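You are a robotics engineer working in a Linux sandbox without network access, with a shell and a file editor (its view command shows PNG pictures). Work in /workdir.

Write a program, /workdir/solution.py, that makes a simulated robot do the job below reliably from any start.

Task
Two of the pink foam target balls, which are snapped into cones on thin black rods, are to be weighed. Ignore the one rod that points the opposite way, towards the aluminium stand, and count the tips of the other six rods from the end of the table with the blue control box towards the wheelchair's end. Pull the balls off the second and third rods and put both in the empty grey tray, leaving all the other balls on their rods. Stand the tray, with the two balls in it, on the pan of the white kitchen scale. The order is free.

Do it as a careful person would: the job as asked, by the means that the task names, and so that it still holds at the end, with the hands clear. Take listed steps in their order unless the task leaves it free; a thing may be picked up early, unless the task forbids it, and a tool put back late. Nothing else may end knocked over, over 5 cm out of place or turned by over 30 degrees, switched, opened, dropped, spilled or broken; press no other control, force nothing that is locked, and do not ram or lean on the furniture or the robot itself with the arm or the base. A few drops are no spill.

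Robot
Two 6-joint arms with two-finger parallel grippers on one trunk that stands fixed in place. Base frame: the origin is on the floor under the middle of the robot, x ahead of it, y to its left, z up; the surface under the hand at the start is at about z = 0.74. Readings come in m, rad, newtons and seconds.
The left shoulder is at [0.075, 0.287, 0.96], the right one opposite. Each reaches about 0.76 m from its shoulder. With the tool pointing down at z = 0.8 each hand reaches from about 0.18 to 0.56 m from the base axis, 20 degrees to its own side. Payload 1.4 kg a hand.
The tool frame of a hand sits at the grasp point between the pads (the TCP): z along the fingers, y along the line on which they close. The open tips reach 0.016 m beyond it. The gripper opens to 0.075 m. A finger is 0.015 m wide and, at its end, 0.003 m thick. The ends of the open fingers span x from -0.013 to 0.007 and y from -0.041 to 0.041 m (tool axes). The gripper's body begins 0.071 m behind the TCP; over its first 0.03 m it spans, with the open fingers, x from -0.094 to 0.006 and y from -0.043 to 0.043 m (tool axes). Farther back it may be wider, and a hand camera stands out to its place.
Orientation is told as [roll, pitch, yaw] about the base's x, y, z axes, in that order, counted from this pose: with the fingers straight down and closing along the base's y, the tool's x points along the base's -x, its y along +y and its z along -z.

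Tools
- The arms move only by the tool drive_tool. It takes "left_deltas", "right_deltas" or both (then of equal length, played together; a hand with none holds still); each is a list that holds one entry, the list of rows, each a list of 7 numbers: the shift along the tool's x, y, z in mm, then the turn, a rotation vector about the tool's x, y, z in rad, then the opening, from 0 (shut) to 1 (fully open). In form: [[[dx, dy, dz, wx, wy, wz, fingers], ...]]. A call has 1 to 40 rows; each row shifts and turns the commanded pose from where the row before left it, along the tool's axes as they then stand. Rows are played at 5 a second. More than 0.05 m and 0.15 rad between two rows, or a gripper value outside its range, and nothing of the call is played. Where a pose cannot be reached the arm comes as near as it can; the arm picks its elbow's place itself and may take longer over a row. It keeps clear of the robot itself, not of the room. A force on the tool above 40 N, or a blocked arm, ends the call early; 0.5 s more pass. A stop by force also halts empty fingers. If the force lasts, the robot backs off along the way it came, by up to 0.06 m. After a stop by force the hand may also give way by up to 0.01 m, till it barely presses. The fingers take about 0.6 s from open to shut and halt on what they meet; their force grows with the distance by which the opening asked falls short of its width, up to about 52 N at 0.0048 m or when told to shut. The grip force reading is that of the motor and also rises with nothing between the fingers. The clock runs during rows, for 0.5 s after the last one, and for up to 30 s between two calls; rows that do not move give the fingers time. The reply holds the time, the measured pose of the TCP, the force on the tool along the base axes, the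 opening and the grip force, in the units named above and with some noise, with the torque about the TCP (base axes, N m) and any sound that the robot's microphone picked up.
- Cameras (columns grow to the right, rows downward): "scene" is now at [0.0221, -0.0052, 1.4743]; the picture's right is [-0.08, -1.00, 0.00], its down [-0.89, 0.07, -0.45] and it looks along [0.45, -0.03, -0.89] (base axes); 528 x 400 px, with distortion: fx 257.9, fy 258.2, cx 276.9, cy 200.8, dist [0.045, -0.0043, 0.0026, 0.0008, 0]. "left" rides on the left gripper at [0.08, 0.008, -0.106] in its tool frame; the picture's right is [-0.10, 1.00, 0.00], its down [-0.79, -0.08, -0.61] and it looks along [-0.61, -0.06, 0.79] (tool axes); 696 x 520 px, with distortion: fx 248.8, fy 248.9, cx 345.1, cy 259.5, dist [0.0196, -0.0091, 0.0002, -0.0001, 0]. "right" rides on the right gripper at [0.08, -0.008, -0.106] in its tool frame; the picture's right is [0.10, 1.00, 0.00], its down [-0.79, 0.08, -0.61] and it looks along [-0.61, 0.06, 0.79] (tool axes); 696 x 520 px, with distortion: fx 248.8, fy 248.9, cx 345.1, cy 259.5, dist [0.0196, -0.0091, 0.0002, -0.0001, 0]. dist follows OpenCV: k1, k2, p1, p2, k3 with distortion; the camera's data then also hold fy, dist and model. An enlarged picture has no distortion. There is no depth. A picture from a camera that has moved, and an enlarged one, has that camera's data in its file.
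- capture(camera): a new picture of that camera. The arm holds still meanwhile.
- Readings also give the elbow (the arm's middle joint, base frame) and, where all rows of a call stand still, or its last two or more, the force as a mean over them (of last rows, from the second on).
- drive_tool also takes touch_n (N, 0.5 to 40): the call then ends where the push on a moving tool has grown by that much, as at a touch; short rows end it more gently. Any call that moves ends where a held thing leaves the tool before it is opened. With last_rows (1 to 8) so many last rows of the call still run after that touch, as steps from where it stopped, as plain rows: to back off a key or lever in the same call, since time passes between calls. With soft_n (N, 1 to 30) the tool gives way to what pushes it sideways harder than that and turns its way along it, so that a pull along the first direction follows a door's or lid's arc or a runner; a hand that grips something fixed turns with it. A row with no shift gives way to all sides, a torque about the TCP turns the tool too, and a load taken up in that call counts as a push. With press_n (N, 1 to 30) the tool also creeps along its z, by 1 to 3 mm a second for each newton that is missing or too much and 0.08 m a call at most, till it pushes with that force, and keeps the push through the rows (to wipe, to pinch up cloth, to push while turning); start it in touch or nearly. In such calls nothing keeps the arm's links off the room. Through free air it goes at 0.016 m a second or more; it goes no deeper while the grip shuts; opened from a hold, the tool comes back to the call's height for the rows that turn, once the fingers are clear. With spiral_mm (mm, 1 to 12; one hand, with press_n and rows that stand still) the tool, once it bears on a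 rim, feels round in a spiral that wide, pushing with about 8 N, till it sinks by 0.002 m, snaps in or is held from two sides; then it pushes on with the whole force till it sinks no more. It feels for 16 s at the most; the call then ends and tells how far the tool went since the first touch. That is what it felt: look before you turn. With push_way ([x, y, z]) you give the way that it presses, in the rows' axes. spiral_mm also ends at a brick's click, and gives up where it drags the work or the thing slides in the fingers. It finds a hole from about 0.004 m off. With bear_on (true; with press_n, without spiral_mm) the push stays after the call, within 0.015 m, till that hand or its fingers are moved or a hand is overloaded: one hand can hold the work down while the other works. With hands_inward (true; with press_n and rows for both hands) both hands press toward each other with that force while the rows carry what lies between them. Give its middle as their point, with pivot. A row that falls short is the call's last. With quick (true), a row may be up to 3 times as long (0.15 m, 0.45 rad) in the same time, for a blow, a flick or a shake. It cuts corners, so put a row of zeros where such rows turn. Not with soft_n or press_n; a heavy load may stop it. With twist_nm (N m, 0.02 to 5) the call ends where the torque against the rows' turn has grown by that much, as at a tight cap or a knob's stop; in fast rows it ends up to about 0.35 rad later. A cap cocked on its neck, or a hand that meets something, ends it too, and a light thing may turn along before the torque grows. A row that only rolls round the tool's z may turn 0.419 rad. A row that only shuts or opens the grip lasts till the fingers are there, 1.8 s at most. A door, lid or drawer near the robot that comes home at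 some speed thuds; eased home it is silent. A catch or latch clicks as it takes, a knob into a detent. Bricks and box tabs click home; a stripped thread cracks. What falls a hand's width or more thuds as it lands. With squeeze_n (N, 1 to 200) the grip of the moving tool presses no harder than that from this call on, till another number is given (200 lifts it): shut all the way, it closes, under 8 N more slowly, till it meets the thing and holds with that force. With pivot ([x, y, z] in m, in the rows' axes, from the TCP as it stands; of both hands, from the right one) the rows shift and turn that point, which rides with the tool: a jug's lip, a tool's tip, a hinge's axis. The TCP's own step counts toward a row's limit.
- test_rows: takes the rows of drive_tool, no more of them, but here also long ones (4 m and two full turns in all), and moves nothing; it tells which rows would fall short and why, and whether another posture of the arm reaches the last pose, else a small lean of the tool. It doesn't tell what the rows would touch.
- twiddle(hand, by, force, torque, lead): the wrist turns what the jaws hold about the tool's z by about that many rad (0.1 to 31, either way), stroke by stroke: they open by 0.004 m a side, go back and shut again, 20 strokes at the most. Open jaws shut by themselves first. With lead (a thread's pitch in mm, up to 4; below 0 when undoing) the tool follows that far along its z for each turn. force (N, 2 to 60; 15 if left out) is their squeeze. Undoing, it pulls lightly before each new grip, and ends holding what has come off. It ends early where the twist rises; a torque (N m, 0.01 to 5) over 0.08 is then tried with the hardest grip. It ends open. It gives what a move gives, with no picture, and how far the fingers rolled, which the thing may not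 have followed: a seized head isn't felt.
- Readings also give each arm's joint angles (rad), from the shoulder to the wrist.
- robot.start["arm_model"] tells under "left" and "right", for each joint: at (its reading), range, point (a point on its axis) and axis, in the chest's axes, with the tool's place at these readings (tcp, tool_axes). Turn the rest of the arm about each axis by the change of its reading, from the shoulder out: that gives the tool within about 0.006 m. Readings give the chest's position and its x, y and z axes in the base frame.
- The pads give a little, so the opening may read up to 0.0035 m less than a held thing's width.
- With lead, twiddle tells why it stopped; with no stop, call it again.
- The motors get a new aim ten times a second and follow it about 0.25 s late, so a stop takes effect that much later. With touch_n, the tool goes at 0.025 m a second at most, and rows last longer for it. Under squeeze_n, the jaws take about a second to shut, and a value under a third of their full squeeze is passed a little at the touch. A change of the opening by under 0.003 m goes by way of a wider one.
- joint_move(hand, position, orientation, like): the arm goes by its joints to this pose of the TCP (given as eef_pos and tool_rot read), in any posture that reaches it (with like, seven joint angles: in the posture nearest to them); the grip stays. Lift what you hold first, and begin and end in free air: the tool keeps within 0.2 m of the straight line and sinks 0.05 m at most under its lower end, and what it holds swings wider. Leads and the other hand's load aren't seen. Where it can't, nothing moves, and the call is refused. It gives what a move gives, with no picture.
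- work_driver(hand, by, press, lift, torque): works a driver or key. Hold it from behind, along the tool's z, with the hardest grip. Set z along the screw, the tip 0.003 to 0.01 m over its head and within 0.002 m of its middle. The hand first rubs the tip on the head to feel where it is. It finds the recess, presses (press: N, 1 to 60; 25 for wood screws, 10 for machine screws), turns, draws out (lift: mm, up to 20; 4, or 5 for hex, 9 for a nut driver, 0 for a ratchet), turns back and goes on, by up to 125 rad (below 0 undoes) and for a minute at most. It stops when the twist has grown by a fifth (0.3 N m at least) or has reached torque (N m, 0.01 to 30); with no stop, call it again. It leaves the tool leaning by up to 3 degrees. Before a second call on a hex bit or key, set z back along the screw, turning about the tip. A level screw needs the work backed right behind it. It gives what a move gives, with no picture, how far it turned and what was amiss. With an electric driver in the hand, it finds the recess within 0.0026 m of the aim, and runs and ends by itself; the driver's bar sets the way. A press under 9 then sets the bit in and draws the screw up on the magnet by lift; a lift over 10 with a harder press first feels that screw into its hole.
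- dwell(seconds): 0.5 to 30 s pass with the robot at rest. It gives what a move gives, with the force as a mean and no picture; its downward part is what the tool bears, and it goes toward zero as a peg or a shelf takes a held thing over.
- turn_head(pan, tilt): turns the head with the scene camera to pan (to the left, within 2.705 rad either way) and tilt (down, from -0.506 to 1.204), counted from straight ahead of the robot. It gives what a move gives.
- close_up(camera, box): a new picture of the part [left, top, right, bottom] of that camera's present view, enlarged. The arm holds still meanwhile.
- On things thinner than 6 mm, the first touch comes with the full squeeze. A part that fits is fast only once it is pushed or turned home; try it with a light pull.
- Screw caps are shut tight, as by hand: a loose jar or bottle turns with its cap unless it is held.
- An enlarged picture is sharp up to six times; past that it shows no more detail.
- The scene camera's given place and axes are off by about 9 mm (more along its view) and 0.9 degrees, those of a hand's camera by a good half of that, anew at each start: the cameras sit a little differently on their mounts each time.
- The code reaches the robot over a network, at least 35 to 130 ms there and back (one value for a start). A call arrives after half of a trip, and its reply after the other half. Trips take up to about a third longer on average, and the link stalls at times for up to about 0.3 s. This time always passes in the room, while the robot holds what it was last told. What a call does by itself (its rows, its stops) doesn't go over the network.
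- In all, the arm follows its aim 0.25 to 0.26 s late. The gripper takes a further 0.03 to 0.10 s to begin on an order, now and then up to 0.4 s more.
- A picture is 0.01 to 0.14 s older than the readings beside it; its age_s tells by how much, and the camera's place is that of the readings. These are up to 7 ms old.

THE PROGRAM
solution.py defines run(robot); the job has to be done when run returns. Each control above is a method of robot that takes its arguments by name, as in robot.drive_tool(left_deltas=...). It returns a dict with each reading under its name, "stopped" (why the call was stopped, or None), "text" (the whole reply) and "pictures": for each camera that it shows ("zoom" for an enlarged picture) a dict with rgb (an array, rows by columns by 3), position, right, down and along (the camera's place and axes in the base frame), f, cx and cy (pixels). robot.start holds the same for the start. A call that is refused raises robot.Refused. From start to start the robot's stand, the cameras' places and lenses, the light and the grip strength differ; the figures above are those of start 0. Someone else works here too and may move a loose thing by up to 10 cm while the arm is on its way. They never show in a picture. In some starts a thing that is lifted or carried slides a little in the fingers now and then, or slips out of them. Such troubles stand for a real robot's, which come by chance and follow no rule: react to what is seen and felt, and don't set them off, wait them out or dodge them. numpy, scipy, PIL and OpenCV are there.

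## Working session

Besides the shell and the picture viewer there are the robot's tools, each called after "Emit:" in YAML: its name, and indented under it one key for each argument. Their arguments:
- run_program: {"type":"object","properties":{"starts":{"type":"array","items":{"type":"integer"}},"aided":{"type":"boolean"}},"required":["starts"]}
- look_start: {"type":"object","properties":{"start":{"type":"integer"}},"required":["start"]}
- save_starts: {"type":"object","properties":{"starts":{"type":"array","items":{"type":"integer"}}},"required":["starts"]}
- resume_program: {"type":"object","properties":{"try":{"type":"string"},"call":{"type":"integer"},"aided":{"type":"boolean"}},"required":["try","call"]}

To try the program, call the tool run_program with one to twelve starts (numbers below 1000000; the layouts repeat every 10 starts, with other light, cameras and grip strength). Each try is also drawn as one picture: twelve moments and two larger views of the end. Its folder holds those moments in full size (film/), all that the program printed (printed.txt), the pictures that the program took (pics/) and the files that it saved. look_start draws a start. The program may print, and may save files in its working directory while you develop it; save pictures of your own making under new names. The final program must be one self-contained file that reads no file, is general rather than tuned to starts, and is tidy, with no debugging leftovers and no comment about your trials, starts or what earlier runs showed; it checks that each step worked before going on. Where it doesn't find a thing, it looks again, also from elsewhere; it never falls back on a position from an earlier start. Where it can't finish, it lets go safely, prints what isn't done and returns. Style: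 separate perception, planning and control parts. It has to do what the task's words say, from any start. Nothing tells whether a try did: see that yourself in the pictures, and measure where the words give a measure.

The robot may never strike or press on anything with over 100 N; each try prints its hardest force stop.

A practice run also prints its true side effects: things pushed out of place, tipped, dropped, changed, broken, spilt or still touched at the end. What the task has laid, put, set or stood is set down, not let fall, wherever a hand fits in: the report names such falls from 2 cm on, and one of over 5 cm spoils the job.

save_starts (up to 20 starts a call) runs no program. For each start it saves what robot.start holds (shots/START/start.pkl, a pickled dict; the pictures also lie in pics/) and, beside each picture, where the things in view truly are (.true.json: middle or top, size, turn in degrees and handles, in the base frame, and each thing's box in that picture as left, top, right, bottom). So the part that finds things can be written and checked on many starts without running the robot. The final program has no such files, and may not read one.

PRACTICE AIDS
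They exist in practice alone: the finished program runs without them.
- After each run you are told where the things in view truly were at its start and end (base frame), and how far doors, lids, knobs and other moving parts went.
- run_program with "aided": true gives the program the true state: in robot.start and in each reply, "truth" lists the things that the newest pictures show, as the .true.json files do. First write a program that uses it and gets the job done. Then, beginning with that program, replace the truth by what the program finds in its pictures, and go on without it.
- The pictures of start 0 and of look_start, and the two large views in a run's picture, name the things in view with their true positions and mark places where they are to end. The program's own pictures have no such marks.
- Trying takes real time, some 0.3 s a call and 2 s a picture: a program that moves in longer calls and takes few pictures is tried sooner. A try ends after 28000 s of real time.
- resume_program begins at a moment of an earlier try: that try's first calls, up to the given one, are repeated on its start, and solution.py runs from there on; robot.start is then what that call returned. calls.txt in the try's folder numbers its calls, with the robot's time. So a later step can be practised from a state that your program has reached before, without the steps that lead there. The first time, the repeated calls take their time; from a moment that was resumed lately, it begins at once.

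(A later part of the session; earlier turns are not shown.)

```bash
cd /workdir && cat src/2_perception.py
```

```text
# ======================================================================================
# Perception
# ======================================================================================

class View:
    """A picture with its camera model and the pose of that camera."""

    def __init__(self, picture):
        self.rgb = np.asarray(picture["rgb"], np.float32)
        self.size = np.array(self.rgb.shape[1::-1])
        self.focal = float(picture["f"])
        self.matrix = np.array([[self.focal, 0, picture["cx"]],
                                [0, picture.get("fy", self.focal), picture["cy"]], [0, 0, 1]])
        self.distortion = np.array(picture.get("dist", np.zeros(5)), float)
        axes = np.column_stack([picture["right"], picture["down"], picture["along"]])
        self.camera = Pose(np.array(picture["position"], float),
                           Rotation.from_matrix(axes).as_matrix())

        smooth = cv2.GaussianBlur(self.rgb, (0, 0), 0.8)
        red, green, blue = cv2.split(smooth)
        self.brightness = smooth.mean(axis=2)
        self.log_brightness = np.log(self.brightness + 10)
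        self.pinkness = (red + blue) / 2 - green
        self.pink = ((self.pinkness > np.maximum(14, 0.1 * (red + blue)))
                     & (blue > green + 0.05 * red) & (red > 0.85 * blue))
        self.hidden = cv2.dilate(self.pink.astype(np.float32), np.ones((5, 5)))

    def hide(self, shapes):
        """Mark what the robot covers. Each shape is a set of points that spans a convex body."""
        for points in shapes:
            cv2.fillConvexPoly(self.hidden, self.outline(points), 1.0)

    def outline(self, points):
        return cv2.convexHull(np.round(self.pixels(points)).astype(np.int32))

    def shows(self, pixels):
        return self.covers(pixels) & (sample(self.hidden, pixels) == 0)

    def rays(self, pixels):
        """Unit directions of pixels, in the camera's frame."""
        flat = cv2.undistortPoints(np.asarray(pixels, float).reshape(-1, 1, 2),
                                   self.matrix, self.distortion)[:, 0]
        return unit(np.column_stack([flat, np.ones(len(flat))]))

    def ray_pixels(self, rays):
        """Pixels of directions in the camera's frame; far outside the picture if behind it."""
        depth = np.maximum(rays[..., 2], 1e-6)
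        x, y = np.clip(rays[..., 0] / depth, -9, 9), np.clip(rays[..., 1] / depth, -9, 9)
        k1, k2, p1, p2, k3 = self.distortion
        r2 = np.minimum(x * x + y * y, 4.0)
        gain = 1 + r2 * (k1 + r2 * (k2 + r2 * k3))
        bent = np.stack([x * gain + 2 * p1 * x * y + p2 * (r2 + 2 * x * x),
                         y * gain + 2 * p2 * x * y + p1 * (r2 + 2 * y * y)], axis=-1)
        return bent * np.diag(self.matrix)[:2] + self.matrix[:2, 2]

    def pixels(self, points):
        return self.ray_pixels(self.camera.to_local(points))

    def covers(self, pixels, margin=0.0):
        return np.all((pixels >= margin) & (pixels <= self.size - 1 - margin), axis=-1)

    def on_plane(self, ray, z):
        """Where a direction in the camera's frame meets the level plane at height z."""
        way = self.camera.axes @ ray
        return self.camera.position + way * (z - self.camera.position[2]) / min(way[2], -1e-3)


def sample(image, pixels):
    return map_coordinates(np.asarray(image, np.float32), [pixels[..., 1], pixels[..., 0]],
                           order=1, mode="nearest")


def plane_grid(half, step):
    """A grid of points in the plane z = 0 about the origin: rows along x, columns along y."""
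    xs, ys = (np.arange(-round(h / step), round(h / step) + 1) * step for h in half)
    return np.stack(np.meshgrid(xs, ys, [0.0], indexing="ij"), axis=-1)[:, :, 0]


def turned_copies(images, frame, step, yaws):
    """For each yaw: that turned frame, and the top views images (on a grid in frame) in it."""
    rows, columns = images[0].shape
    side = int(np.hypot(rows, columns)) | 1
    for yaw in yaws:
        cos, sin = np.cos(yaw), np.sin(yaw)
        linear = np.array([[cos, sin], [-sin, cos]])
        shift = (np.array([columns, rows]) - 1) / 2 - linear @ np.full(2, side // 2)
        mapping = np.column_stack([linear, shift])
        turned = frame @ Pose.level(0, 0, 0, yaw)
        corner = Pose(turned.to_base([-(side // 2) * step] * 2 + [0.0]), turned.axes)
        yield corner, [cv2.warpAffine(image.astype(np.float32), mapping, (side, side),
                                      flags=cv2.INTER_LINEAR | cv2.WARP_INVERSE_MAP)
                       for image in images]


def best_place(score, corner, step):
    """The highest value of a score on the grid that starts at corner, and its pose."""
    row, column = np.unravel_index(np.argmax(score), score.shape)
    return score[row, column], corner @ Pose.level(row * step, column * step, 0, 0)


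# ---- Balls

@dataclass(frozen=True)
class Disc:
    """A ball as a camera sees it: the direction of its centre and its angular radius."""
    ray: np.ndarray
    radius: float

    @staticmethod
    def through(rays):
        middle = rays.mean(axis=0)
        axis = np.linalg.svd(rays - middle, full_matrices=False)[2][2]
        return Disc(axis * np.sign(axis @ middle), np.arccos(min(1.0, abs(axis @ middle))))

    def outside_by(self, rays):
        return np.arccos(np.clip(rays @ self.ray, -1, 1)) - self.radius

    def ring(self, offsets, count):
        """Directions all round the outline, for each angular offset from it."""
        first = unit(np.cross(self.ray, [0.0, 1.0, 0.0]))
        around = np.linspace(0, 2 * np.pi, count, endpoint=False)[:, None, None]
        outward = np.cos(around) * first + np.sin(around) * np.cross(self.ray, first)
        angles = (self.radius + offsets)[..., None]
        return np.cos(angles) * self.ray + np.sin(angles) * outward

    @property
    def centre(self):
        """The ball's centre in the camera's frame, by its apparent size."""
        return self.ray * BALL_RADIUS / np.sin(self.radius)


def rough_disc(view, rays, rng):
    """The pink disc whose outline passes through most of the directions rays, or None."""
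    best, most = None, 7
    for _ in range(60):
        gap = rng.integers(max(2, len(rays) // 12), len(rays) // 3 + 1)
        disc = Disc.through(rays[(rng.integers(len(rays)) + gap * np.arange(3)) % len(rays)])
        on_outline = np.abs(disc.outside_by(rays)) < max(0.8 / view.focal, 0.015 * disc.radius)
        if on_outline.sum() > most and 3 / view.focal < disc.radius < 0.5:
            inner = view.ray_pixels(disc.ring(-disc.radius * np.array([0.2, 0.5]), 16))
            if sample(view.pink, inner).mean() > 0.5:
                best, most = on_outline, on_outline.sum()
    return None if best is None else Disc.through(rays[best])


def sharpened_disc(view, disc):
    """The disc fitted to the pink edge within a fraction of a pixel, or None if it isn't round."""
    count = 120
    for _ in range(2):
        offsets = np.linspace(-1, 1, 33) * max(3 / view.focal, 0.08 * disc.radius)
        pixels = view.ray_pixels(disc.ring(offsets, count))
        profile = sample(view.pinkness, pixels)
        inside, outside = profile[:, :6].mean(axis=1), profile[:, -4:].mean(axis=1)
        clear = (inside - outside > 12) & (outside < 0.4 * inside) & view.covers(pixels).all(axis=1)
        if clear.sum() < 0.3 * count:
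            return None
        excess = profile - (inside + outside)[:, None] / 2
        last = len(offsets) - 2 - np.argmax(excess[:, -2::-1] > 0, axis=1)
        before, after = excess[np.arange(count), last], excess[np.arange(count), last + 1]
        edge = offsets[last] + (offsets[1] - offsets[0]) * before / np.maximum(before - after, 1e-6)
        rays = disc.ring(np.where(clear, edge, 0.0)[:, None], count)[clear, 0]
        kept = np.ones(len(rays), bool)
        for _ in range(4):
            disc = Disc.through(rays[kept])
            miss = np.abs(disc.outside_by(rays))
            kept = miss < max(0.25 / view.focal, 3.5 * np.median(miss[kept]))
    on_outline = miss < max(0.6 / view.focal, 0.015 * disc.radius)
    return disc if on_outline.sum() >= 0.35 * count else None


def find_discs(view):
    """All balls in a picture, also those that touch or are partly hidden."""
    rng = np.random.default_rng(0)
    discs = []
    for contour in cv2.findContours(view.pink.astype(np.uint8), cv2.RETR_EXTERNAL,
                                    cv2.CHAIN_APPROX_NONE)[0]:
        if cv2.contourArea(contour) < 40:
            continue
        rays = view.rays(contour[:, 0])[view.covers(contour[:, 0], 2)]
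        for _ in range(3):
            rough = rough_disc(view, rays, rng) if len(rays) >= 15 else None
            if rough is None:
                break
            rays = rays[rough.outside_by(rays) > max(1.5 / view.focal, 0.08 * rough.radius)]
            disc = sharpened_disc(view, rough)
            if disc and all(seen.outside_by(disc.ray) > -0.6 * seen.radius for seen in discs):
                discs.append(disc)
    return discs


def discs_at_table(view):
    """The discs in a head picture whose size fits a ball at about the table's height."""
    return [disc for disc in find_discs(view)
            if 0.8 < norm(view.on_plane(disc.ray, BALL_Z) - view.camera.position)
            / norm(disc.centre) < 1.25]


def balls_near_hand(view):
    """Centres of the balls in a hand's picture."""
    return [view.camera.to_base(disc.centre) for disc in find_discs(view)]


def nearest(points, place, within):
    best = min(points, key=lambda point: norm(point - place), default=None)
    return best if best is not None and norm(best - place) < within else None


# ---- Rods

def find_rod_heading(view, ball):
    """The heading from a ball along its rod: a thin line that leads to a white servo bracket."""
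    headings = np.radians(np.arange(-65, 65, 0.4))
    ways = np.stack([np.cos(headings), np.sin(headings), 0 * headings], axis=-1)[:, None, None]
    sides = np.cross(UP, ways)

    def strips(along, across):
        pixels = view.pixels(ball + along[:, None, None] * ways + across[:, None] * sides)
        return sample(view.log_brightness, pixels)

    rod = strips(np.arange(0.085, 0.185, 0.001), np.linspace(-0.006, 0.006, 13))
    profile = rod.mean(axis=1)
    line = np.abs(profile - gaussian_filter1d(profile, 2.0, axis=1))[:, 4:9].mean(axis=1)
    beyond = strips(np.arange(0.15, 0.42, 0.003), np.array([-0.012, 0.012]))
    bracket = np.percentile(beyond, 97, axis=1).min(axis=1) > np.median(rod) + 0.5
    score = gaussian_filter1d(line, 1.5) * bracket
    best = np.argmax(score)
    return headings[best] if score[best] > 1.8 * np.median(line) else None


def find_control_box(view):
    """Where the largest blue thing on the table is, or None."""
    colours = cv2.GaussianBlur(view.rgb, (0, 0), 1.0)
    grey = np.median(colours.reshape(-1, 3), axis=0)
    red, green, blue = cv2.split(colours * (grey.mean() / grey).astype(np.float32))
    mask = (blue > 1.3 * red + 5) & (green > 1.1 * red)
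    count, _, stats, middles = cv2.connectedComponentsWithStats(mask.astype(np.uint8))
    for label in sorted(range(1, count), key=lambda i: -stats[i, cv2.CC_STAT_AREA]):
        place = view.on_plane(view.rays(middles[label])[0], TABLE_Z + 0.02)
        pixel_size = norm(place - view.camera.position) / view.focal
        if norm(place[:2]) < 1.6 and stats[label, cv2.CC_STAT_AREA] * pixel_size ** 2 > 0.0015:
            return place
    return None


def find_row_of_tips(view):
    """The balls on the six rods that point this way, counted from the control box, or None."""
    balls = sorted((view.on_plane(disc.ray, BALL_Z) for disc in discs_at_table(view)),
                   key=lambda ball: ball[0])
    if len(balls) > 1 and balls[-1][0] - balls[-2][0] > 0.2:
        balls.pop()     # its rod points the opposite way
    box = find_control_box(view)
    if len(balls) != ROD_COUNT or box is None:
        return None
    away_from_box = np.sign(np.mean(balls, axis=0)[1] - box[1])
    return sorted(balls, key=lambda ball: away_from_box * ball[1])


# ---- Tray

COARSE_REACHES, FINE_REACHES = (0.035, 0.025, 0.018), (0.012, 0.008, 0.005, 0.003, 0.003)


def tray_guesses(view, area, rim_z, count=3):
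    """Level poses at which straight edges, seen from above at the rim's height, box in a tray."""
    step = 0.003
    frame = Pose.level(*area[0], rim_z, 0)
    pixels = view.pixels(frame.to_base(plane_grid(area[1], step)))
    usable = view.shows(pixels)
    if not usable.any():
        return []
    top = sample(view.log_brightness, pixels)
    white = usable & (top > np.median(top[usable]) + 0.8)
    usable = cv2.erode(usable.astype(np.uint8), np.ones((5, 5), np.uint8))
    half_x, half_y = np.round(TRAY_HALF / step).astype(int)
    long_side, short_side = 2 * half_y - 11, 2 * half_x - 11

    guesses = []
    yaws = np.radians(np.arange(-90, 90, 4))
    for corner, (image, valid, filled) in turned_copies([top, usable, white], frame, step, yaws):
        score = -0.7 * cv2.blur(filled, (long_side, short_side))
        for axis, half, window in ((0, half_x, (long_side, 3)), (1, half_y, (3, short_side))):
            edges = np.minimum(np.abs(np.gradient(image, axis=axis)) / 0.15, 1.0) * (valid > 0.99)
            wall = cv2.blur(edges, window)
            score += (np.roll(wall, half, axis) + np.roll(wall, -half, axis)) / 4
        guesses.append(best_place(score, corner, step))

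    distinct = []
    for _, pose in sorted(guesses, key=lambda guess: -guess[0]):
        if not any(pose.is_near(other, 0.015, 0.15) for other in distinct):
            distinct.append(pose)
    return [pose.shifted(-UP * TRAY_HEIGHT) for pose in distinct[:count]]


def tray_edges(view, tray):
    """Points where the light walls end in the picture, and the way to their dark sides."""
    camera = tray.to_local(view.camera.position)
    points, dark_ways = [], []
    for side, (rim, foot) in ((1, TRAY_OUTER_FACE), (-1, TRAY_INNER_FACE)):
        rim, foot = (TRAY_OUTLINE - inset * TRAY_NORMALS + z * UP for inset, z in (rim, foot))
        face_normals = side * np.cross(np.cross(UP, TRAY_NORMALS), rim - foot)
        face_seen = np.sum(face_normals * (camera - rim), axis=1) > 0
        points.append(np.where(face_seen[:, None], foot, rim))
        dark_ways.append(side * TRAY_NORMALS)
    return tray.to_base(np.vstack(points)), np.vstack(dark_ways) @ tray.axes.T


def match_tray_edges(view, tray, reach):
    """Pair the tray's edge points with light-to-dark steps within reach (m) in the picture.

    Gives, for the points that show: their places, the edge's normals (in m per pixel) and
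    the distances to the steps along these, which are infinite where there is no step.
    """
    points, dark_ways = tray_edges(view, tray)
    pixels = view.pixels(points)
    shown = view.shows(pixels)
    points, dark_ways, pixels = points[shown], dark_ways[shown], pixels[shown]
    along, dark = (view.pixels(points + 0.001 * way) - pixels
                   for way in (np.cross(tray.axes[:, 2], dark_ways), dark_ways))
    normals = along[:, ::-1] * [1, -1] / np.maximum(norm(along), 1e-9)[:, None]
    normals *= np.sign(np.sum(normals * dark, axis=1))[:, None]
    pixel_size = view.camera.to_local(points)[:, 2:] / view.focal

    spread = np.linspace(-1, 1, 41)
    offsets = spread * np.maximum(reach / pixel_size, 2.5)
    gap = np.maximum(1.5, 0.8 * (offsets[:, 1:2] - offsets[:, :1]))
    light_side, dark_side = (pixels[:, None] + shifted[..., None] * normals[:, None]
                             for shifted in (offsets - gap, offsets + gap))
    fall = sample(view.log_brightness, light_side) - sample(view.log_brightness, dark_side)
    fall *= view.shows(light_side) & view.covers(dark_side)
    rows = np.arange(len(points))
    best = np.argmax(np.tanh(fall / 0.6) * (1 - 0.4 * spread ** 2), axis=1)
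    found = (fall[rows, best] > 0.1) & (np.abs(spread[best]) < 1)
    return points, normals * pixel_size, np.where(found, (offsets * pixel_size)[rows, best], np.inf)


def fit_tray(view, guess, reaches, keep_plane):
    """Fit the tray's edges from a guess. Gives the pose and the share of edges that agree."""
    height_doubt, tilt_doubt = (1e-6, 1e-5) if keep_plane else (0.02, 0.08)
    stiffness = np.array([0.05, 0.05, height_doubt, tilt_doubt, tilt_doubt, 0.5]) ** -2.0
    tray, change = guess, np.zeros(6)
    for reach in reaches:
        points, normals, misses = match_tray_edges(view, tray, reach)
        shown, found = len(points), np.isfinite(misses)
        if found.sum() < 25:
            return guess, 0.0
        points, normals, misses = points[found], normals[found], misses[found]
        pulls = np.column_stack([np.sum((view.pixels(points + way) - view.pixels(points - way))
                                        * normals, axis=1) / 2e-4 for way in 1e-4 * np.eye(3)])
        slopes = np.hstack([pulls, np.cross(points - tray.position, pulls)])
        step = np.zeros(6)
        for spread in np.array([1.0, 0.6, 0.4, 0.25, 0.25, 0.25]) * reach:
            weighted = slopes.T / (spread ** 2 + (misses - slopes @ step) ** 2)
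            step = np.linalg.solve(weighted @ slopes + np.diag(stiffness),
                                   weighted @ misses - stiffness * change)
        change += step
        tray = Pose(guess.position + change[:3], turn(change[3:]) @ guess.axes)
    tolerance = np.maximum(0.001, 0.8 * norm(normals))
    return tray, np.sum(np.abs(misses - slopes @ step) < tolerance) / max(shown, 120)


def find_tray(view, expected=None, keep_plane=False):
    """The tray's pose, near the expected one or anywhere in the work area; None if not seen.

    With keep_plane, the expected height and tilt are taken as known.
    """
    def attempts():
        if expected is None:
            guesses = tray_guesses(view, WORK_AREA, TABLE_Z + TRAY_HEIGHT)
        elif keep_plane:
            yield from ((expected, COARSE_REACHES[skip:] + FINE_REACHES) for skip in (3, 2, 1))
            return
        else:
            yield expected, FINE_REACHES
            area = (expected.position[:2], (0.24, 0.24))
            guesses = [expected] + tray_guesses(view, area, expected.position[2] + TRAY_HEIGHT)
        rng = np.random.default_rng(0)
        for jolt in (0, 1, 1, 1, 1, 1):
            for guess in guesses + ([tray] if tray else []):
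                shift, rotation = jolt * rng.normal(0, 0.012, 3), jolt * rng.normal(0, 0.06, 3)
                yield (Pose(guess.position + shift, turn(rotation) @ guess.axes),
                       COARSE_REACHES[rng.integers(3):] + FINE_REACHES)

    tray, agreement = None, 0.0
    for guess, reaches in attempts():
        fitted, share = fit_tray(view, guess, reaches, keep_plane)
        if share > agreement and fitted.tilt < 0.5:
            tray, agreement = fitted, share
        if agreement > 0.88:
            break
    as_expected = tray and expected and tray.is_near(expected, 0.015, 0.1)
    if agreement < (0.55 if as_expected else 0.72):
        return None
    if np.cos(tray.yaw - (expected.yaw if expected else 0.0)) < 0:
        tray = tray @ Pose.level(0, 0, 0, np.pi)
    return tray


def tray_body(tray):
    """Points that enclose the tray with a small margin."""
    outline = TRAY_OUTLINE + 0.004 * TRAY_NORMALS
    return tray.to_base(np.vstack([outline, outline + TRAY_HEIGHT * UP]))


# ---- Scale

def scale_pattern(points):
    """How white the scale is at points in its frame: 1 on its top, 0 beside it."""
    def inside(distance):
        return np.clip(0.5 - distance / 0.004, 0.0, 1.0)

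    flat = points[..., :2]
    return (inside(box_distance(flat, SCALE_HALF, SCALE_CORNER))
            - 0.2 * inside(box_distance(flat - SCALE_DISPLAY[0], SCALE_DISPLAY[1]))
            - 0.7 * inside(norm(flat - SCALE_BUTTON[0]) - SCALE_BUTTON[1]))


def find_scale(view, tray, expected=None):
    """The scale's pose, or None. The tray may hide a part of it.

    An expected pose narrows the search, and is kept unless another one fits clearly better.
    """
    step = 0.003
    frame, half, swing = ((Pose.level(*WORK_AREA[0], SCALE_Z, 0), WORK_AREA[1], 180)
                          if expected is None else (expected, SCALE_HALF + 0.11, 40))
    grid = frame.to_base(plane_grid(half, step))
    pixels = view.pixels(grid)
    covered = cv2.fillConvexPoly(np.zeros_like(view.hidden), view.outline(tray_body(tray)), 1.0)
    seen = view.shows(pixels) & (sample(covered, pixels) == 0)
    if not seen.any():
        return None
    top = sample(view.brightness, pixels)
    whiteness = np.clip((top / np.percentile(top[seen], 40) - 1.6) / 0.8, 0.0, 1.0) * seen

    def rate(pose):
        """The area (m^2) that speaks for a pose, and the most that could."""
        shape = scale_pattern(pose.to_local(grid[seen]))
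        return np.array([2 * shape @ whiteness[seen] - shape @ shape, shape @ shape]) * step ** 2

    def fit(guess):
        near = seen & (box_distance(guess.to_local(grid), SCALE_HALF) < 0.03)
        points, values = guess.to_local(grid[near]), whiteness[near]

        def misses(change):
            shape = scale_pattern(Pose.level(*change[:2], 0, change[2]).to_local(points))
            return np.append(shape - values, change / [0.01, 0.01, 0.1])

        change = least_squares(misses, np.zeros(3), x_scale=[1, 1, 10], max_nfev=15).x
        return guess @ Pose.level(*change[:2], 0, change[2])

    pattern = scale_pattern(plane_grid(SCALE_HALF + step, step)).astype(np.float32)
    guesses = []
    yaws = np.radians(np.arange(-swing, swing, 4))
    for corner, (image, valid) in turned_copies([whiteness, seen], frame, step, yaws):
        score = 2 * cv2.filter2D(image, -1, pattern) - cv2.filter2D(valid, -1, pattern ** 2)
        guesses.append(best_place(score, corner, step))
    fits = [fit(pose) for _, pose in sorted(guesses, key=lambda guess: -guess[0])[:3]]
    scale = max(fits, key=lambda pose: rate(pose)[0])
    support, possible = rate(scale)
    if expected is not None:
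        kept_support, kept_possible = rate(expected) + [0.0003, 0.0]
        if kept_support > 0.93 * support or scale.is_near(expected, 0.007, 0.08):
            return expected if kept_support > 0.6 * kept_possible else None
    return scale if possible > 0.0012 and support > 0.6 * possible else None


# ---- Calibration of a hand's camera

def find_fingertip(view, disc):
    """The direction of the fingertip that shows grey in front of a ball, or None."""
    pixels = np.stack(np.meshgrid(*map(np.arange, view.size)), axis=-1)
    depth_in_disc = -disc.outside_by(view.rays(pixels)).reshape(view.pink.shape) / disc.radius
    inside = depth_in_disc > 0.07
    tint = view.pinkness / (view.brightness + 10)
    grey = inside & (tint < 0.55 * np.median(tint[inside & view.pink]))
    count, labels, stats, _ = cv2.connectedComponentsWithStats(grey.astype(np.uint8))
    if count < 2:
        return None
    finger = pixels[labels == 1 + np.argmax(stats[1:, cv2.CC_STAT_AREA])]
    top = finger[:, 1].min()
    column = finger[finger[:, 1] <= top + 0.007 * view.focal, 0].mean()
    if len(finger) < 0.02 * inside.sum() or top < 3 or depth_in_disc[top, int(column)] < 0.15:
        return None
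    return view.rays([column, top - 0.5])[0]


def crossing_point(points, directions):
    """The point nearest to the lines through points, and by how much it misses them."""
    across = np.eye(3) - directions[:, :, None] * directions[:, None, :]
    crossing = np.linalg.solve(across.sum(axis=0), np.einsum("nij,nj->i", across, points))
    return crossing, norm(np.einsum("nij,nj->ni", across, points - crossing)).max()
```

```bash
cd /workdir && cat src/3_planning.py src/4_control.py
```

```text
# ======================================================================================
# Planning
# ======================================================================================

PULL_LENGTH = 0.03
RELEASE_OPENING = 0.072
PINCH_OPENING = 0.03
PINCH_DEPTH = 0.005         # of the TCP below the tray's rim
BALL_CLEARANCE = 0.015
TRAY_CARRY_Z = SCALE_Z + 0.02
TRAY_CARRY_STEP = 0.09


@dataclass(frozen=True)
class Rod:
    seat: np.ndarray        # the centre of a ball that is snapped into its cone
    heading: float = None   # from the seat along the rod; measured for the wanted rods only

    @property
    def wanted(self):
        return self.heading is not None


@dataclass(frozen=True)
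class Scene:
    tray: Pose
    scale: Pose
    rods: list
    balls: list

    def ball_on(self, rod):
        return nearest(self.balls, rod.seat, 0.03)

    def in_tray(self, ball):
        return box_distance(self.tray.to_local(ball), TRAY_HALF) < -0.01

    @property
    def balls_in_tray(self):
        return [ball for ball in self.balls if self.in_tray(ball)]

    @property
    def balls_to_fetch(self):
        """Pairs of a ball and its rod, or of a ball that lies loose and None."""
        seats = [rod.seat for rod in self.rods]
        loose = [(ball, None) for ball in self.balls
                 if not self.in_tray(ball) and nearest(seats, ball, 0.03) is None]
        return loose + [(self.ball_on(rod), rod) for rod in self.rods
                        if rod.wanted and self.ball_on(rod) is not None]

    @property
    def other_balls_seated(self):
        return all(self.ball_on(rod) is not None for rod in self.rods if not rod.wanted)

    @property
    def tray_goal(self):
        yaw = self.tray.yaw + wrap(self.scale.yaw - self.tray.yaw, np.pi)
        return Pose.level(*self.scale.to_base(SCALE_PAN), yaw)

    @property
    def tray_on_pan(self):
        return self.tray.is_near(self.tray_goal, 0.012, 0.14)

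    def without(self, ball):
        return replace(self, balls=[other for other in self.balls if other is not ball])

    def with_tray(self, tray, seen_balls=()):
        """The scene with the tray, and the balls in it, at another pose."""
        moved = replace(self, tray=tray)
        seen = [ball for ball in seen_balls if moved.in_tray(ball)
                and abs(tray.to_local(ball)[2] - TRAY_FLOOR - BALL_RADIUS) < 0.015]
        carried = [tray.to_base(self.tray.to_local(ball)) for ball in self.balls_in_tray]
        hidden = sorted(carried, key=lambda ball: min((norm(ball - s) for s in seen), default=0))
        outside = [ball for ball in self.balls if not self.in_tray(ball)]
        return replace(moved, balls=outside + seen + hidden[len(seen):])


def over_scale(scale, point, inset=0.0):
    return box_distance(scale.to_local(point), SCALE_HALF) < -inset


def settled(tray, scale):
    """The tray's pose made exactly level, unless it may lean on the scale's edge."""
    if over_scale(scale, tray.position, inset=0.02):
        return Pose.level(*tray.position[:2], SCALE_Z, tray.yaw)
    if not over_scale(scale, tray.to_base(TRAY_OUTLINE)).any():
        return Pose.level(*tray.position[:2], TABLE_Z, tray.yaw)
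    return tray


def grasp_pose(point, axes):
    """The tool pose that has point between the middles of the pads."""
    return Pose(point - axes @ PAD_MIDDLE, axes)


def reach_slack(side, tool):
    """How far (m) a tool pose is from the limits of an arm; below zero if out of reach."""
    wrist = tool.to_base(WRIST) - SHOULDERS[side]
    outward = unit(wrist * [1, 1, 0])
    across = np.array([-outward[1], outward[0], 0.0])
    along_x, along_y, fingers = tool.axes.T
    stretch = norm(wrist - 0.02 * outward - 0.074 * unit(fingers - across * (fingers @ across)))
    roll = np.arctan2(along_x @ across, along_y @ across)
    return min(0.505 - stretch, stretch - 0.16, 0.1 * (1.9 - abs(roll)))


def hand_spheres(opening):
    """Spheres (x, y, z, radius in the tool frame) that cover the fingers and the camera."""
    finger = np.array([[-0.002, 0.002, 0.012, 0.008], [-0.006, 0.004, 0.0, 0.011],
                       [-0.016, 0.008, -0.02, 0.016], [-0.028, 0.013, -0.04, 0.022]])
    finger[:, 1] += opening / 2
    return np.vstack([finger, finger * [1, -1, 1, 1], [0.085, 0.0, -0.115, 0.028]])


def gaps(scene, tool, spheres, cones):
    """The free space between spheres that ride on the tool and each thing on the table."""
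    centres = tool.to_base(spheres[:, :3])
    at_tray, at_scale = scene.tray.to_local(centres), scene.scale.to_local(centres)
    walls = np.hypot(box_distance(at_tray, TRAY_HALF - 0.002, TRAY_CORNER),
                     np.maximum(at_tray[:, 2] - TRAY_HEIGHT, 0.0))
    scale = np.hypot(np.maximum(box_distance(at_scale, SCALE_HALF), 0.0), at_scale[:, 2])
    bodies = scene.balls + [rod.seat + 0.025 * level_direction(rod.heading) for rod in cones]
    round_things = norm(centres - np.reshape(bodies, (-1, 1, 3))) - BALL_RADIUS
    return np.vstack([walls, scale, round_things]) - spheres[:, 3]


def pose_cost(side, tool, free_space=np.array([1.0]), spare=0.0):
    """Zero for an easy pose, more the nearer it is to a limit or a thing; infinite beyond."""
    slack = reach_slack(side, tool) - spare
    if slack < 0 or free_space.min() < -0.006:
        return np.inf
    return (max(0.0, 1 - slack / 0.04) ** 2
            + np.sum(np.maximum(0.0, 1 - free_space / 0.012) ** 2))


def cheapest(options, task):
    """The first member of each option is its cost; gives the option with the least."""
    best = min(options, key=lambda option: option[0], default=(np.inf,))
    if np.isinf(best[0]):
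        raise Setback(f"there is no way to {task}")
    return best


def release_options(scene, side):
    """Tool poses that lay a held ball on the tray's floor, with their costs."""
    spheres = np.vstack([hand_spheres(RELEASE_OPENING), [*PAD_MIDDLE, BALL_RADIUS]])
    cones = [rod for rod in scene.rods if rod.wanted]
    bearing = np.arctan2(*(scene.tray.position - SHOULDERS[side])[1::-1])
    for x, y, swing, lean in product((-0.025, 0.0, 0.025), (-0.065, -0.04, 0.04, 0.065),
                                     np.radians(np.arange(-75, 76, 15)), (0.15, 0.4, 0.65)):
        spot = scene.tray.to_base([x, y, TRAY_FLOOR + BALL_RADIUS + 0.002])
        tool = grasp_pose(spot, tool_axes(bearing + swing, lean))
        awkward = 0.3 * lean + 0.1 * abs(swing) + 10 * abs(y) + 0.5 * norm(spot - SHOULDERS[side])
        yield pose_cost(side, tool, gaps(scene, tool, spheres, cones)) + awkward, tool


def plan_release(scene, side):
    return cheapest(release_options(scene, side), "lay the ball in the tray")[1]


def plan_pick(scene, ball, rod):
    """The arm and the tool axes with which to take a ball: along its rod, if it is on one."""
    scene, spheres = scene.without(ball), hand_spheres(FULL_OPENING)
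    cones = [other for other in scene.rods if other.wanted and other is not rod]
    headings = [rod.heading] if rod else np.radians(np.arange(-105, 106, 15))
    pull = -PULL_LENGTH * level_direction(rod.heading) if rod else np.zeros(3)
    options = []
    for side in SHOULDERS:
        delivery = min(cost for cost, _ in release_options(scene, side))
        for heading, lean in product(headings, (0.1, 0.25, 0.4, 0.55, 0.7, 0.85)):
            grasp = grasp_pose(ball, tool_axes(heading, lean))
            cost = sum(pose_cost(side, tool, gaps(scene, tool, spheres, cones))
                       for tool in (grasp, grasp.shifted(pull)))
            awkward = abs(lean - 0.55) + 0.1 * abs(heading) + 3 * norm(ball - SHOULDERS[side])
            options.append((cost + delivery + awkward, side, grasp.axes))
    return cheapest(options, "take the ball")[1:]


def ball_carry_lift(scene, ball, destination):
    """How far to lift a ball so that it clears the rim and any ball on its straight way."""
    way = np.linspace(ball, destination, 30)[:, :2]
    tops = [scene.tray.position[2] + TRAY_HEIGHT]
    tops += [other[2] + BALL_RADIUS for other in scene.balls if norm(way - other[:2]).min() < 0.06]
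    if over_scale(scene.scale, np.column_stack([way, way[:, 0]]), inset=-0.04).any():
        tops.append(SCALE_Z)
    return max(tops) + BALL_CLEARANCE - (ball[2] - BALL_RADIUS)


def plan_pinch(scene, sides=tuple(SHOULDERS)):
    """The arm and the tool pose with which to pinch a short wall and carry the tray to the pan."""
    spheres = hand_spheres(PINCH_OPENING)
    cones = [rod for rod in scene.rods if rod.wanted]
    options = []
    for side, end, offset, heading, lean in product(
            sides, (-1, 1), (0.0, -0.025, 0.025, -0.045, 0.045), (0.0, np.pi), (0.0, 0.2, 0.4)):
        wall = np.array([offset, end * (TRAY_HALF[1] - 0.002), TRAY_HEIGHT - PINCH_DEPTH])
        grip = grasp_pose(wall, tool_axes(heading, lean))
        tool, at_pan = scene.tray @ grip, scene.tray_goal @ grip
        cost = (pose_cost(side, tool, gaps(scene, tool, spheres, cones))
                + pose_cost(side, at_pan, spare=0.025))
        stretch = norm(at_pan.position - SHOULDERS[side])
        hides_tray = (tool.position[1] - scene.tray.position[1]) * SHOULDERS[side][1] < 0
        awkward = 15 * abs(offset) + lean + 0.1 * heading + 5 * stretch + 2 * hides_tray
        options.append((cost + awkward, side, tool))
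    return cheapest(options, "carry the tray")[1:]


def next_tray_stop(scene):
    """Where the lifted tray goes next: up if it hangs low, else a step towards the pan.

    It never crosses the end of the scale that has the display and the button.
    """
    tray, goal = scene.tray, scene.tray_goal
    way = (goal.position - tray.position) * [1, 1, 0]
    short_by = way @ scene.scale.axes[:, 0]
    if tray.to_base(TRAY_OUTLINE)[:, 2].min() < SCALE_Z + 0.006:
        way = np.zeros(3)
    elif short_by > 0.02:
        way = short_by * scene.scale.axes[:, 0]
    elif norm(way) > 1.2 * TRAY_CARRY_STEP:
        way = TRAY_CARRY_STEP * unit(way)
    yaw = tray.yaw + np.clip(wrap(goal.yaw - tray.yaw), -0.3, 0.3)
    return Pose.level(*(tray.position + way)[:2], TRAY_CARRY_Z, yaw)


# ======================================================================================
# Control
# ======================================================================================

FAST, CAREFUL, SLOW = 0.15, 0.05, 0.015     # m/s
ROW_TIME = 0.2
SAFE_Z = 0.87
PARKED = {"left": Pose(np.array([0.25, 0.42, 1.0]), FINGERS_DOWN),
          "right": Pose(np.array([0.25, -0.42, 1.0]), FINGERS_DOWN)}
MOST_LEAD = np.array([0.02, 0.02, 0.02, 0.06, 0.06, 0.06])


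def close_up(robot, camera, view, points):
    """An enlarged picture of the part of a camera's view that holds points."""
    pixels = view.pixels(points)
    low, high = pixels.min(axis=0), pixels.max(axis=0)
    size = view.size * np.clip(((high - low) / view.size).max(), 0.25, 1.0)
    corner = np.clip((low + high - size) / 2, 0, view.size - size)
    box = [int(value) for value in (*corner, *(corner + size))]
    return View(robot.close_up(camera=camera, box=box)["pictures"]["zoom"])


class Head:
    """The scene camera."""

    def __init__(self, robot):
        self.robot = robot
        self.view = None
        self.offset = None      # from the camera's given place to its true one, once measured

    def corrected(self, view):
        if self.offset is not None:
            view.camera = view.camera.shifted(self.offset)
        view.hide([STAND_SHADOW])
        return view

    def turn_to(self, pan, tilt):
        self.robot.turn_head(pan=pan, tilt=tilt)
        self.view = self.corrected(View(self.robot.capture(camera="scene")["pictures"]["scene"]))

    def calibrate(self):
        """Correct the camera's distance by the apparent size of the tray on the table."""
        tray = find_tray(self.look_at(*WORK_AREA))
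        if tray is not None:
            sight = tray.position - self.view.camera.position
            self.offset = sight * (TABLE_Z - tray.position[2]) / sight[2]
            self.view = self.corrected(self.view)

    def look_at(self, middle, half):
        """A close-up of a rectangle of the table."""
        corners = [[*(middle[:2] + np.multiply(half, signs)), TABLE_Z]
                   for signs in product((-1, 1), repeat=2)]
        return self.corrected(close_up(self.robot, "scene", self.view, corners))


@dataclass(frozen=True)
class Load:
    """How a held thing is put back: the tool pose where it rests and the height to go there at."""
    rest: Pose
    carry_z: float


class Arm:
    """An arm with its gripper and camera. Poses are those of its tool."""

    def __init__(self, robot, side):
        self.robot, self.side = robot, side
        self.take_readings(robot.start)
        self.aim = self.read                # the commanded pose
        self.lead = np.zeros(6)             # how far the aim has to lie beyond a goal
        self.twist = np.eye(3)              # from the tool's axes as read to the true ones
        self.mount = self.read.inverse() @ View(robot.start["pictures"][side]).camera
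        self.eye = None                     # the camera's true place on the tool, once measured
        self.opening = self.approach_opening = FULL_OPENING
        self.load = None

    # ---- Sensing

    def take_readings(self, reply):
        angles = reply[f"{self.side}_tool_rot"]
        self.read = Pose(np.array(reply[f"{self.side}_eef_pos"], float),
                         Rotation.from_euler("xyz", angles).as_matrix() @ FINGERS_DOWN)
        self.elbow = np.array(reply[f"{self.side}_elbow"], float)
        self.width = reply[f"{self.side}_width"]

    @property
    def pose(self):
        return Pose(self.read.position, self.read.axes @ self.twist)

    @property
    def camera(self):
        return self.pose @ Pose(self.mount.position if self.eye is None else self.eye,
                                self.mount.axes)

    @property
    def links(self):
        """Sets of points that enclose the upper arm, the forearm, the wrist and the camera."""
        wrist = self.pose.to_base(WRIST)
        forearm_end = wrist + 0.06 * UP
        parts = ((SHOULDERS[self.side], self.elbow, 0.075), (self.elbow, forearm_end, 0.075),
                 (forearm_end, wrist - 0.06 * UP, 0.075), (wrist, self.camera.position, 0.028))
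        ways = unit([way for way in product((-1, 0, 1), repeat=3) if any(way)])
        return [np.vstack([start + radius * ways, end + radius * ways])
                for start, end, radius in parts]

    @property
    def gripper(self):
        """Sets of points that enclose the gripper's body and each finger."""
        inner = self.width / 2 - 0.002
        finger = np.array([*product((-0.014, 0.008), (inner, inner + 0.007), [0.018]),
                           *product((-0.06, 0.008), (inner, inner + 0.034), [-0.066])])
        body = list(product((-0.094, 0.01), (-0.056, 0.056), (-0.064, -0.12)))
        return [self.pose.to_base(part) for part in (finger, finger * [1, -1, 1], body)]

    def look(self, at=None):
        """A picture by the hand's camera; enlarged if at gives a point on the tool."""
        view = View(self.robot.capture(camera=self.side)["pictures"][self.side])
        self.read = view.camera @ self.mount.inverse()
        if at is not None:
            view = close_up(self.robot, self.side, view, [self.read.to_base(at)])
        view.camera = self.camera
        view.hide(self.gripper)
        return view

    def level_by(self, seen):
        """Correct the twist by a thing that is level in truth. Gives its corrected pose."""
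        before = self.pose
        self.twist = self.read.axes.T @ turn(np.cross(seen.axes[:, 2], UP)) @ before.axes
        return self.pose @ before.inverse() @ seen

    # ---- Moving

    def drive(self, aim, speed, **options):
        """Take the commanded pose straight to aim."""
        shift, rotation = aim.position - self.aim.position, turn_between(self.aim.axes, aim.axes)
        count = min(40, 1 + int(max(norm(shift) / (speed * ROW_TIME), norm(rotation) / 0.08)))
        spin = rotation @ self.aim.axes / count
        rows = [np.r_[1000 * shift @ self.aim.axes @ turn(spin * index) / count, spin,
                      self.opening / FULL_OPENING].tolist() for index in range(count)]
        try:
            reply = self.robot.drive_tool(**{f"{self.side}_deltas": [rows]}, **options)
        except self.robot.Refused as refusal:
            raise Setback(f"the {self.side} arm refused a move: {refusal}") from None
        self.take_readings(reply)
        self.aim = self.read if reply["stopped"] else aim
        if reply["stopped"]:
            raise Setback(f"the {self.side} arm stopped: {reply['stopped']}")
        if self.load and not self.holds_something:
            raise Setback(f"the {self.side} hand lost its load")

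    def move(self, goal, opening):
        """Cross free air quickly."""
        self.opening, self.lead = opening, np.zeros(6)
        for _ in range(3):
            aim = Pose(goal.position, goal.axes @ self.twist.T)
            self.drive(aim, FAST)
            if self.read.is_near(aim, 0.015, 0.04):
                return
            self.aim = self.read

    def guide(self, goal, speed=CAREFUL, tolerance=0.0025):
        """Go to goal in short stages, steering against the joints' sag and friction."""
        start = self.pose
        count = 1 + int(norm(goal.position - start.position) / 0.06)
        for index in range(1, count + 5):
            if index > count and self.pose.is_near(goal, tolerance, 0.02):
                return
            lag = np.append(self.aim.position - self.read.position,
                            turn_between(self.read.axes, self.aim.axes))
            self.lead = np.clip(self.lead + 0.7 * (lag - self.lead), -MOST_LEAD, MOST_LEAD)
            stage = start.towards(goal, min(1.0, index / count))
            self.drive(Pose(stage.position + self.lead[:3],
                            turn(self.lead[3:]) @ stage.axes @ self.twist.T), speed)

    def home_in(self, goal, way, stages, locate):
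        """Close in on a goal from the direction way, by stages of (distance, tolerance).

        locate looks and gives the goal anew.
        """
        stage = 0
        for _ in range(len(stages) + 8):
            distance, tolerance = stages[stage]
            self.guide(goal.shifted(distance * way), tolerance=tolerance / 2)
            goal = locate()
            if self.pose.is_near(goal.shifted(distance * way), tolerance, 0.05):
                stage += 1
                if stage == len(stages):
                    return
            elif stage > 0 and not self.pose.is_near(goal.shifted(distance * way), 0.015, 0.2):
                self.guide(self.pose.shifted((stages[0][0] - distance) * way), tolerance=0.006)
                stage = 0
        raise Setback(f"the {self.side} hand could not home in")

    def pull(self, way):
        """Draw a ball along way until it has come free, aiming high against the arm's sag."""
        start = self.pose.position
        for length in (0.022, 0.008, 0.008, 0.008, 0.008):
            self.drive(self.aim.shifted(length * (way + 0.25 * UP)), SLOW)
            if (self.pose.position - start) @ way > PULL_LENGTH - 0.008:
                return
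        raise Setback("the ball does not come off")

    def lower(self, z):
        """Sink step by step until the load stands, which it should at about height z."""
        step, pressed = 0.004, 0.0
        while self.pose.position[2] > z - 0.015:
            before = self.pose.position[2]
            self.drive(self.aim.shifted(-step * UP), SLOW)
            sunk = before - self.pose.position[2]
            pressed = pressed + step - sunk if sunk < 0.8 * step else 0.0
            if sunk < step / 2 and pressed > (0.005 if before < z + 0.006 else 0.018):
                self.drive(self.aim.shifted(pressed * UP), SLOW)
                return
        raise Setback("the load found nothing to stand on")

    # ---- Gripping

    @property
    def holds_something(self):
        return self.opening == 0 and self.width > 0.001

    def set_fingers(self, opening, **options):
        self.opening = opening
        for _ in range(8):
            before = self.width
            self.drive(self.aim, SLOW, **options)
            if abs(self.width - before) < 0.001 or abs(self.width - opening) < 0.002:
                return

    def grip(self, force, widths):
        """Shut the fingers and check that they hold a thing of a width between widths."""
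        self.approach_opening = self.opening
        self.set_fingers(0.0, squeeze_n=force)
        if not widths[0] < self.width < widths[1]:
            raise Setback(f"the {self.side} hand missed its grip")

    def lift(self, by):
        self.load = Load(self.pose, self.pose.position[2] + by)
        self.guide(self.pose.shifted(by * UP), tolerance=0.004)

    def release(self, opening):
        self.load = None
        self.set_fingers(opening)

    def put_back(self):
        load = self.load
        try:
            self.set_fingers(0.0)
            carry_z = max(load.carry_z, self.pose.position[2])
            self.guide(self.pose.at_height(carry_z), tolerance=0.004)
            self.guide(load.rest.at_height(carry_z), tolerance=0.004)
            self.lower(load.rest.position[2])
        except Setback as setback:
            print(f"Could not put the load back: {setback}.")
        self.load = None

    def retreat(self):
        """Put back what the hand still holds, rise clear of the table and park."""
        if self.load and self.holds_something:
            self.put_back()
        self.load = None
        if self.holds_something:
            self.release(self.approach_opening)
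        if self.pose.position[2] < SAFE_Z:
            self.guide(self.pose.at_height(SAFE_Z), 2 * CAREFUL, tolerance=0.02)
        if not self.pose.is_near(PARKED[self.side], 0.03, 0.2):
            self.move(PARKED[self.side], FULL_OPENING)
```

```bash
cd /workdir && cat src/5_job.py
```

```text
# ======================================================================================
# The job
# ======================================================================================

ROUNDS = 14
HEAD_STATIONS = ((0.0, 0.95), (0.12, 1.05), (-0.12, 0.85), (0.3, 0.8), (-0.3, 1.0))
BALL_SQUEEZE, BALL_WIDTHS = 25, (0.012, 0.064)
WALL_SQUEEZE, WALL_WIDTHS = 200, (0.001, 0.007)


class TrayTracker:
    """Follows the tray with a hand's camera and keeps a planned tool pose tied to it."""

    def __init__(self, arm, scene, plan):
        self.arm, self.scene, self.plan = arm, scene, plan
        self.tray_is_level = scene.tray.tilt < 1e-6
        self.planned_for = None
        self.tool_in_tray = None

    def locate(self):
        view = self.arm.look()
        tray = find_tray(view, self.scene.tray)
        if tray is None:
            raise Setback("the tray is not where it was seen")
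        if self.tray_is_level:
            tray = self.arm.level_by(tray)
            view.camera = self.arm.camera
        self.scene = self.scene.with_tray(tray, balls_near_hand(view))
        if self.planned_for is None or not tray.is_near(self.planned_for, 0.02, 0.15):
            self.planned_for = tray
            self.tool_in_tray = tray.inverse() @ self.plan(self.scene)
        return tray @ self.tool_in_tray


class Job:
    def __init__(self, robot):
        self.head = Head(robot)
        self.arms = {side: Arm(robot, side) for side in SHOULDERS}
        self.rods = None
        self.scene = None

    def run(self):
        """Work until the job is done. Gives what is left undone, in words."""
        for round_number in range(ROUNDS + 1):
            try:
                self.clear_hands()
                self.survey()
                if round_number == ROUNDS or not self.take_next_step():
                    break
            except Setback as setback:
                print(f"Setback: {setback}.")
        return self.undone()

    def take_next_step(self):
        scene = self.scene
        if len(scene.balls_in_tray) < len(WANTED_RODS):
            if not scene.balls_to_fetch:
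                return False
            self.fetch_ball(*scene.balls_to_fetch[0])
        elif not scene.tray_on_pan:
            self.stand_tray_on_scale()
        else:
            return False
        return True

    def undone(self):
        if self.scene is None:
            return ["the rods, the tray and the scale were not all found"]
        checks = {"the two balls are not both in the tray":
                  len(self.scene.balls_in_tray) == len(WANTED_RODS),
                  "the tray does not stand on the pan": self.scene.tray_on_pan,
                  "another ball is not on its rod": self.scene.other_balls_seated}
        return [fault for fault, passed in checks.items() if not passed]

    def clear_hands(self):
        for arm in self.arms.values():
            arm.retreat()

    # ---- Looking

    def survey(self):
        """Find all things, from further head poses as long as something is missing."""
        found = None
        for station in HEAD_STATIONS:
            self.head.turn_to(*station)
            if self.head.offset is None:
                self.head.calibrate()
            if self.head.offset is not None:
                self.rods = self.rods or self.find_rods()
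            found = (self.rods and self.find_scene()) or found
            if found and found.other_balls_seated and len(WANTED_RODS) == (
                    len(found.balls_in_tray) + len(found.balls_to_fetch)):
                break
        if not found:
            raise Setback("the rods, the tray or the scale cannot be seen")
        self.scene = found

    def find_rods(self):
        rods = []
        for number, seat in enumerate(find_row_of_tips(self.head.view) or [], start=1):
            heading = None
            if number in WANTED_RODS:
                view = self.head.look_at(seat + [0.18, 0.0, 0.0], (0.24, 0.2))
                heading = find_rod_heading(view, seat)
                if heading is None:
                    return None
            rods.append(Rod(seat, heading))
        return rods

    def find_scene(self):
        view = self.head.look_at(*WORK_AREA)
        tray = find_tray(view)
        if tray is None:
            return None
        scale = (self.scene and find_scale(view, tray, self.scene.scale)) or find_scale(view, tray)
        if scale is None:
            return None

        tray = settled(tray, scale)
        scene = Scene(tray, scale, self.rods, [])
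        farthest = max(rod.seat[0] for rod in self.rods) + 0.15
        for picture in (view, self.head.view):
            for disc in discs_at_table(picture):
                ball = picture.on_plane(disc.ray, BALL_Z)
                if scene.in_tray(ball):
                    ball = picture.on_plane(disc.ray, tray.position[2] + TRAY_FLOOR + BALL_RADIUS)
                elif over_scale(scale, ball):
                    ball = picture.on_plane(disc.ray, SCALE_Z + BALL_RADIUS)
                if ball[0] < farthest and nearest(scene.balls, ball, BALL_RADIUS) is None:
                    scene.balls.append(ball)
        return scene

    @staticmethod
    def sight_ball(arm, expected, within):
        for _ in range(3):
            ball = nearest(balls_near_hand(arm.look()), expected, within)
            if ball is not None:
                return ball
            arm.guide(arm.pose.shifted(-0.015 * arm.pose.axes[:, 2]), tolerance=0.006)
        raise Setback("the ball is not where it was seen")

    def measure_eye(self, arm, ball):
        """Find the camera's place on the hand from both fingertips, seen in front of a ball."""
        axes, rays = arm.pose.axes, []
        for tip in FINGERTIPS:
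            backdrop = tip + 0.075 * unit(tip - arm.mount.position)
            for _ in range(3):
                arm.guide(Pose(ball - axes @ backdrop, axes), 2 * CAREFUL, tolerance=0.006)
                view = arm.look(at=tip)
                discs = sorted(find_discs(view), key=lambda disc: -disc.radius)
                ray = find_fingertip(view, discs[0]) if discs else None
                if ray is not None:
                    rays.append(arm.mount.axes @ ray)
                    break
                ball = self.sight_ball(arm, ball, 0.04)
                backdrop = backdrop + [-0.006, 0.0, 0.0]
            else:
                raise Setback("a fingertip does not show")
        eye, miss = crossing_point(FINGERTIPS, np.array(rays))
        if miss > 0.001 or norm(eye - arm.mount.position) > 0.025:
            raise Setback("the fingertips do not show where they should")
        arm.eye = eye

    # ---- Balls

    def fetch_ball(self, ball, rod):
        side, axes = plan_pick(self.scene, ball, rod)
        arm, scene = self.arms[side], self.scene.without(ball)
        self.grasp_ball(arm, ball, axes)
        grasp_z = arm.pose.position[2]
        if rod:
            arm.pull(-level_direction(rod.heading))
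        release = plan_release(scene, side)
        arm.lift(grasp_z + ball_carry_lift(scene, ball, release.position) - arm.pose.position[2])

        tracker = TrayTracker(arm, scene, lambda seen: plan_release(seen, side))
        release = release.shifted((grasp_z - ball[2]) * UP)
        hover = arm.load.carry_z - release.position[2]
        arm.home_in(release, UP, ((hover, 0.01), (0.0, 0.005)), tracker.locate)
        arm.release(RELEASE_OPENING)

    def approach_ball(self, arm, ball, axes):
        """Bring a ball into the hand's view. Gives its place as the hand sees it."""
        arm.move(Pose(ball - axes @ [-0.03, 0.0, 0.15], axes), FULL_OPENING)
        ball = self.sight_ball(arm, ball, 0.06)
        if arm.eye is None:
            self.measure_eye(arm, ball)
        return ball

    def grasp_ball(self, arm, ball, axes):
        ball = self.approach_ball(arm, ball, axes)

        def locate():
            nonlocal ball
            ball = self.sight_ball(arm, ball, 0.04)
            return grasp_pose(ball, axes)

        stages = ((0.065, 0.012), (0.03, 0.005), (0.0, 0.0045))
        arm.home_in(grasp_pose(ball, axes), -axes[:, 2], stages, locate)
        arm.grip(BALL_SQUEEZE, BALL_WIDTHS)

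    # ---- Tray

    def stand_tray_on_scale(self):
        side, pinch = plan_pinch(self.scene)
        arm = self.arms[side]
        if arm.eye is None:
            ball = min(self.scene.balls_in_tray, key=lambda ball: norm(ball - SHOULDERS[side]))
            self.approach_ball(arm, ball, tool_axes(lean=0.25))
        arm.move(pinch.shifted(0.1 * UP), PINCH_OPENING)
        tracker = TrayTracker(arm, self.scene, lambda seen: plan_pinch(seen, [side])[1])
        arm.home_in(pinch, UP, ((0.07, 0.015), (0.033, 0.005), (0.0, 0.0045)), tracker.locate)
        arm.grip(WALL_SQUEEZE, WALL_WIDTHS)
        held = arm.pose.inverse() @ tracker.scene.tray
        to_head = self.scene.tray.position - tracker.scene.tray.position

        arm.lift(TRAY_CARRY_Z - self.scene.tray.position[2])
        tray = self.carry_over_pan(arm, held, to_head)
        arm.lower(arm.pose.position[2] - (tray.position[2] - SCALE_Z))
        arm.release(PINCH_OPENING)

    def carry_over_pan(self, arm, held, to_head):
        """Bring the tray level over the pan. Gives its pose there.

        The hand's camera tells how the tray hangs in the fingers, the head where it is against
        the scale. to_head is the shift from where the hand sees a thing to where the head does.
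        """
        if norm(to_head) > 0.05:
            to_head = to_head * UP
        for _ in range(14):
            hanging = find_tray(arm.look(), arm.pose @ held)
            if hanging is None:
                raise Setback("the tray does not show in the hand")
            held = arm.pose.inverse() @ hanging
            if abs(box_distance(held.inverse().position, TRAY_HALF)) > 0.012 or hanging.tilt > 0.3:
                raise Setback("the tray has slid in the fingers")

            view = self.head.look_at(*WORK_AREA)
            view.hide(arm.links + arm.gripper)
            reckoned = hanging.shifted(to_head)
            tray = find_tray(view, reckoned, keep_plane=True) or reckoned
            to_head = tray.position - hanging.position
            scale = find_scale(view, tray, self.scene.scale)
            self.scene = replace(self.scene, scale=scale or self.scene.scale)
            scene = replace(self.scene, tray=tray)
            if scale and tray.at_height(SCALE_Z).is_near(scene.tray_goal, 0.005, 0.07):
                return tray

            stop = next_tray_stop(scene)
            goal = Pose.level(*(stop.position - to_head), hanging.yaw + stop.yaw - tray.yaw)
            if reach_slack(arm.side, goal @ held.inverse()) < -0.01:
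                raise Setback("the pan is out of this hand's reach")
            arm.guide(goal @ held.inverse(), tolerance=0.003)
        raise Setback("the tray could not be centred over the pan")


def run(robot):
    undone = Job(robot).run()
    print("Not done: " + "; ".join(undone) + "." if undone else "Done.")
```

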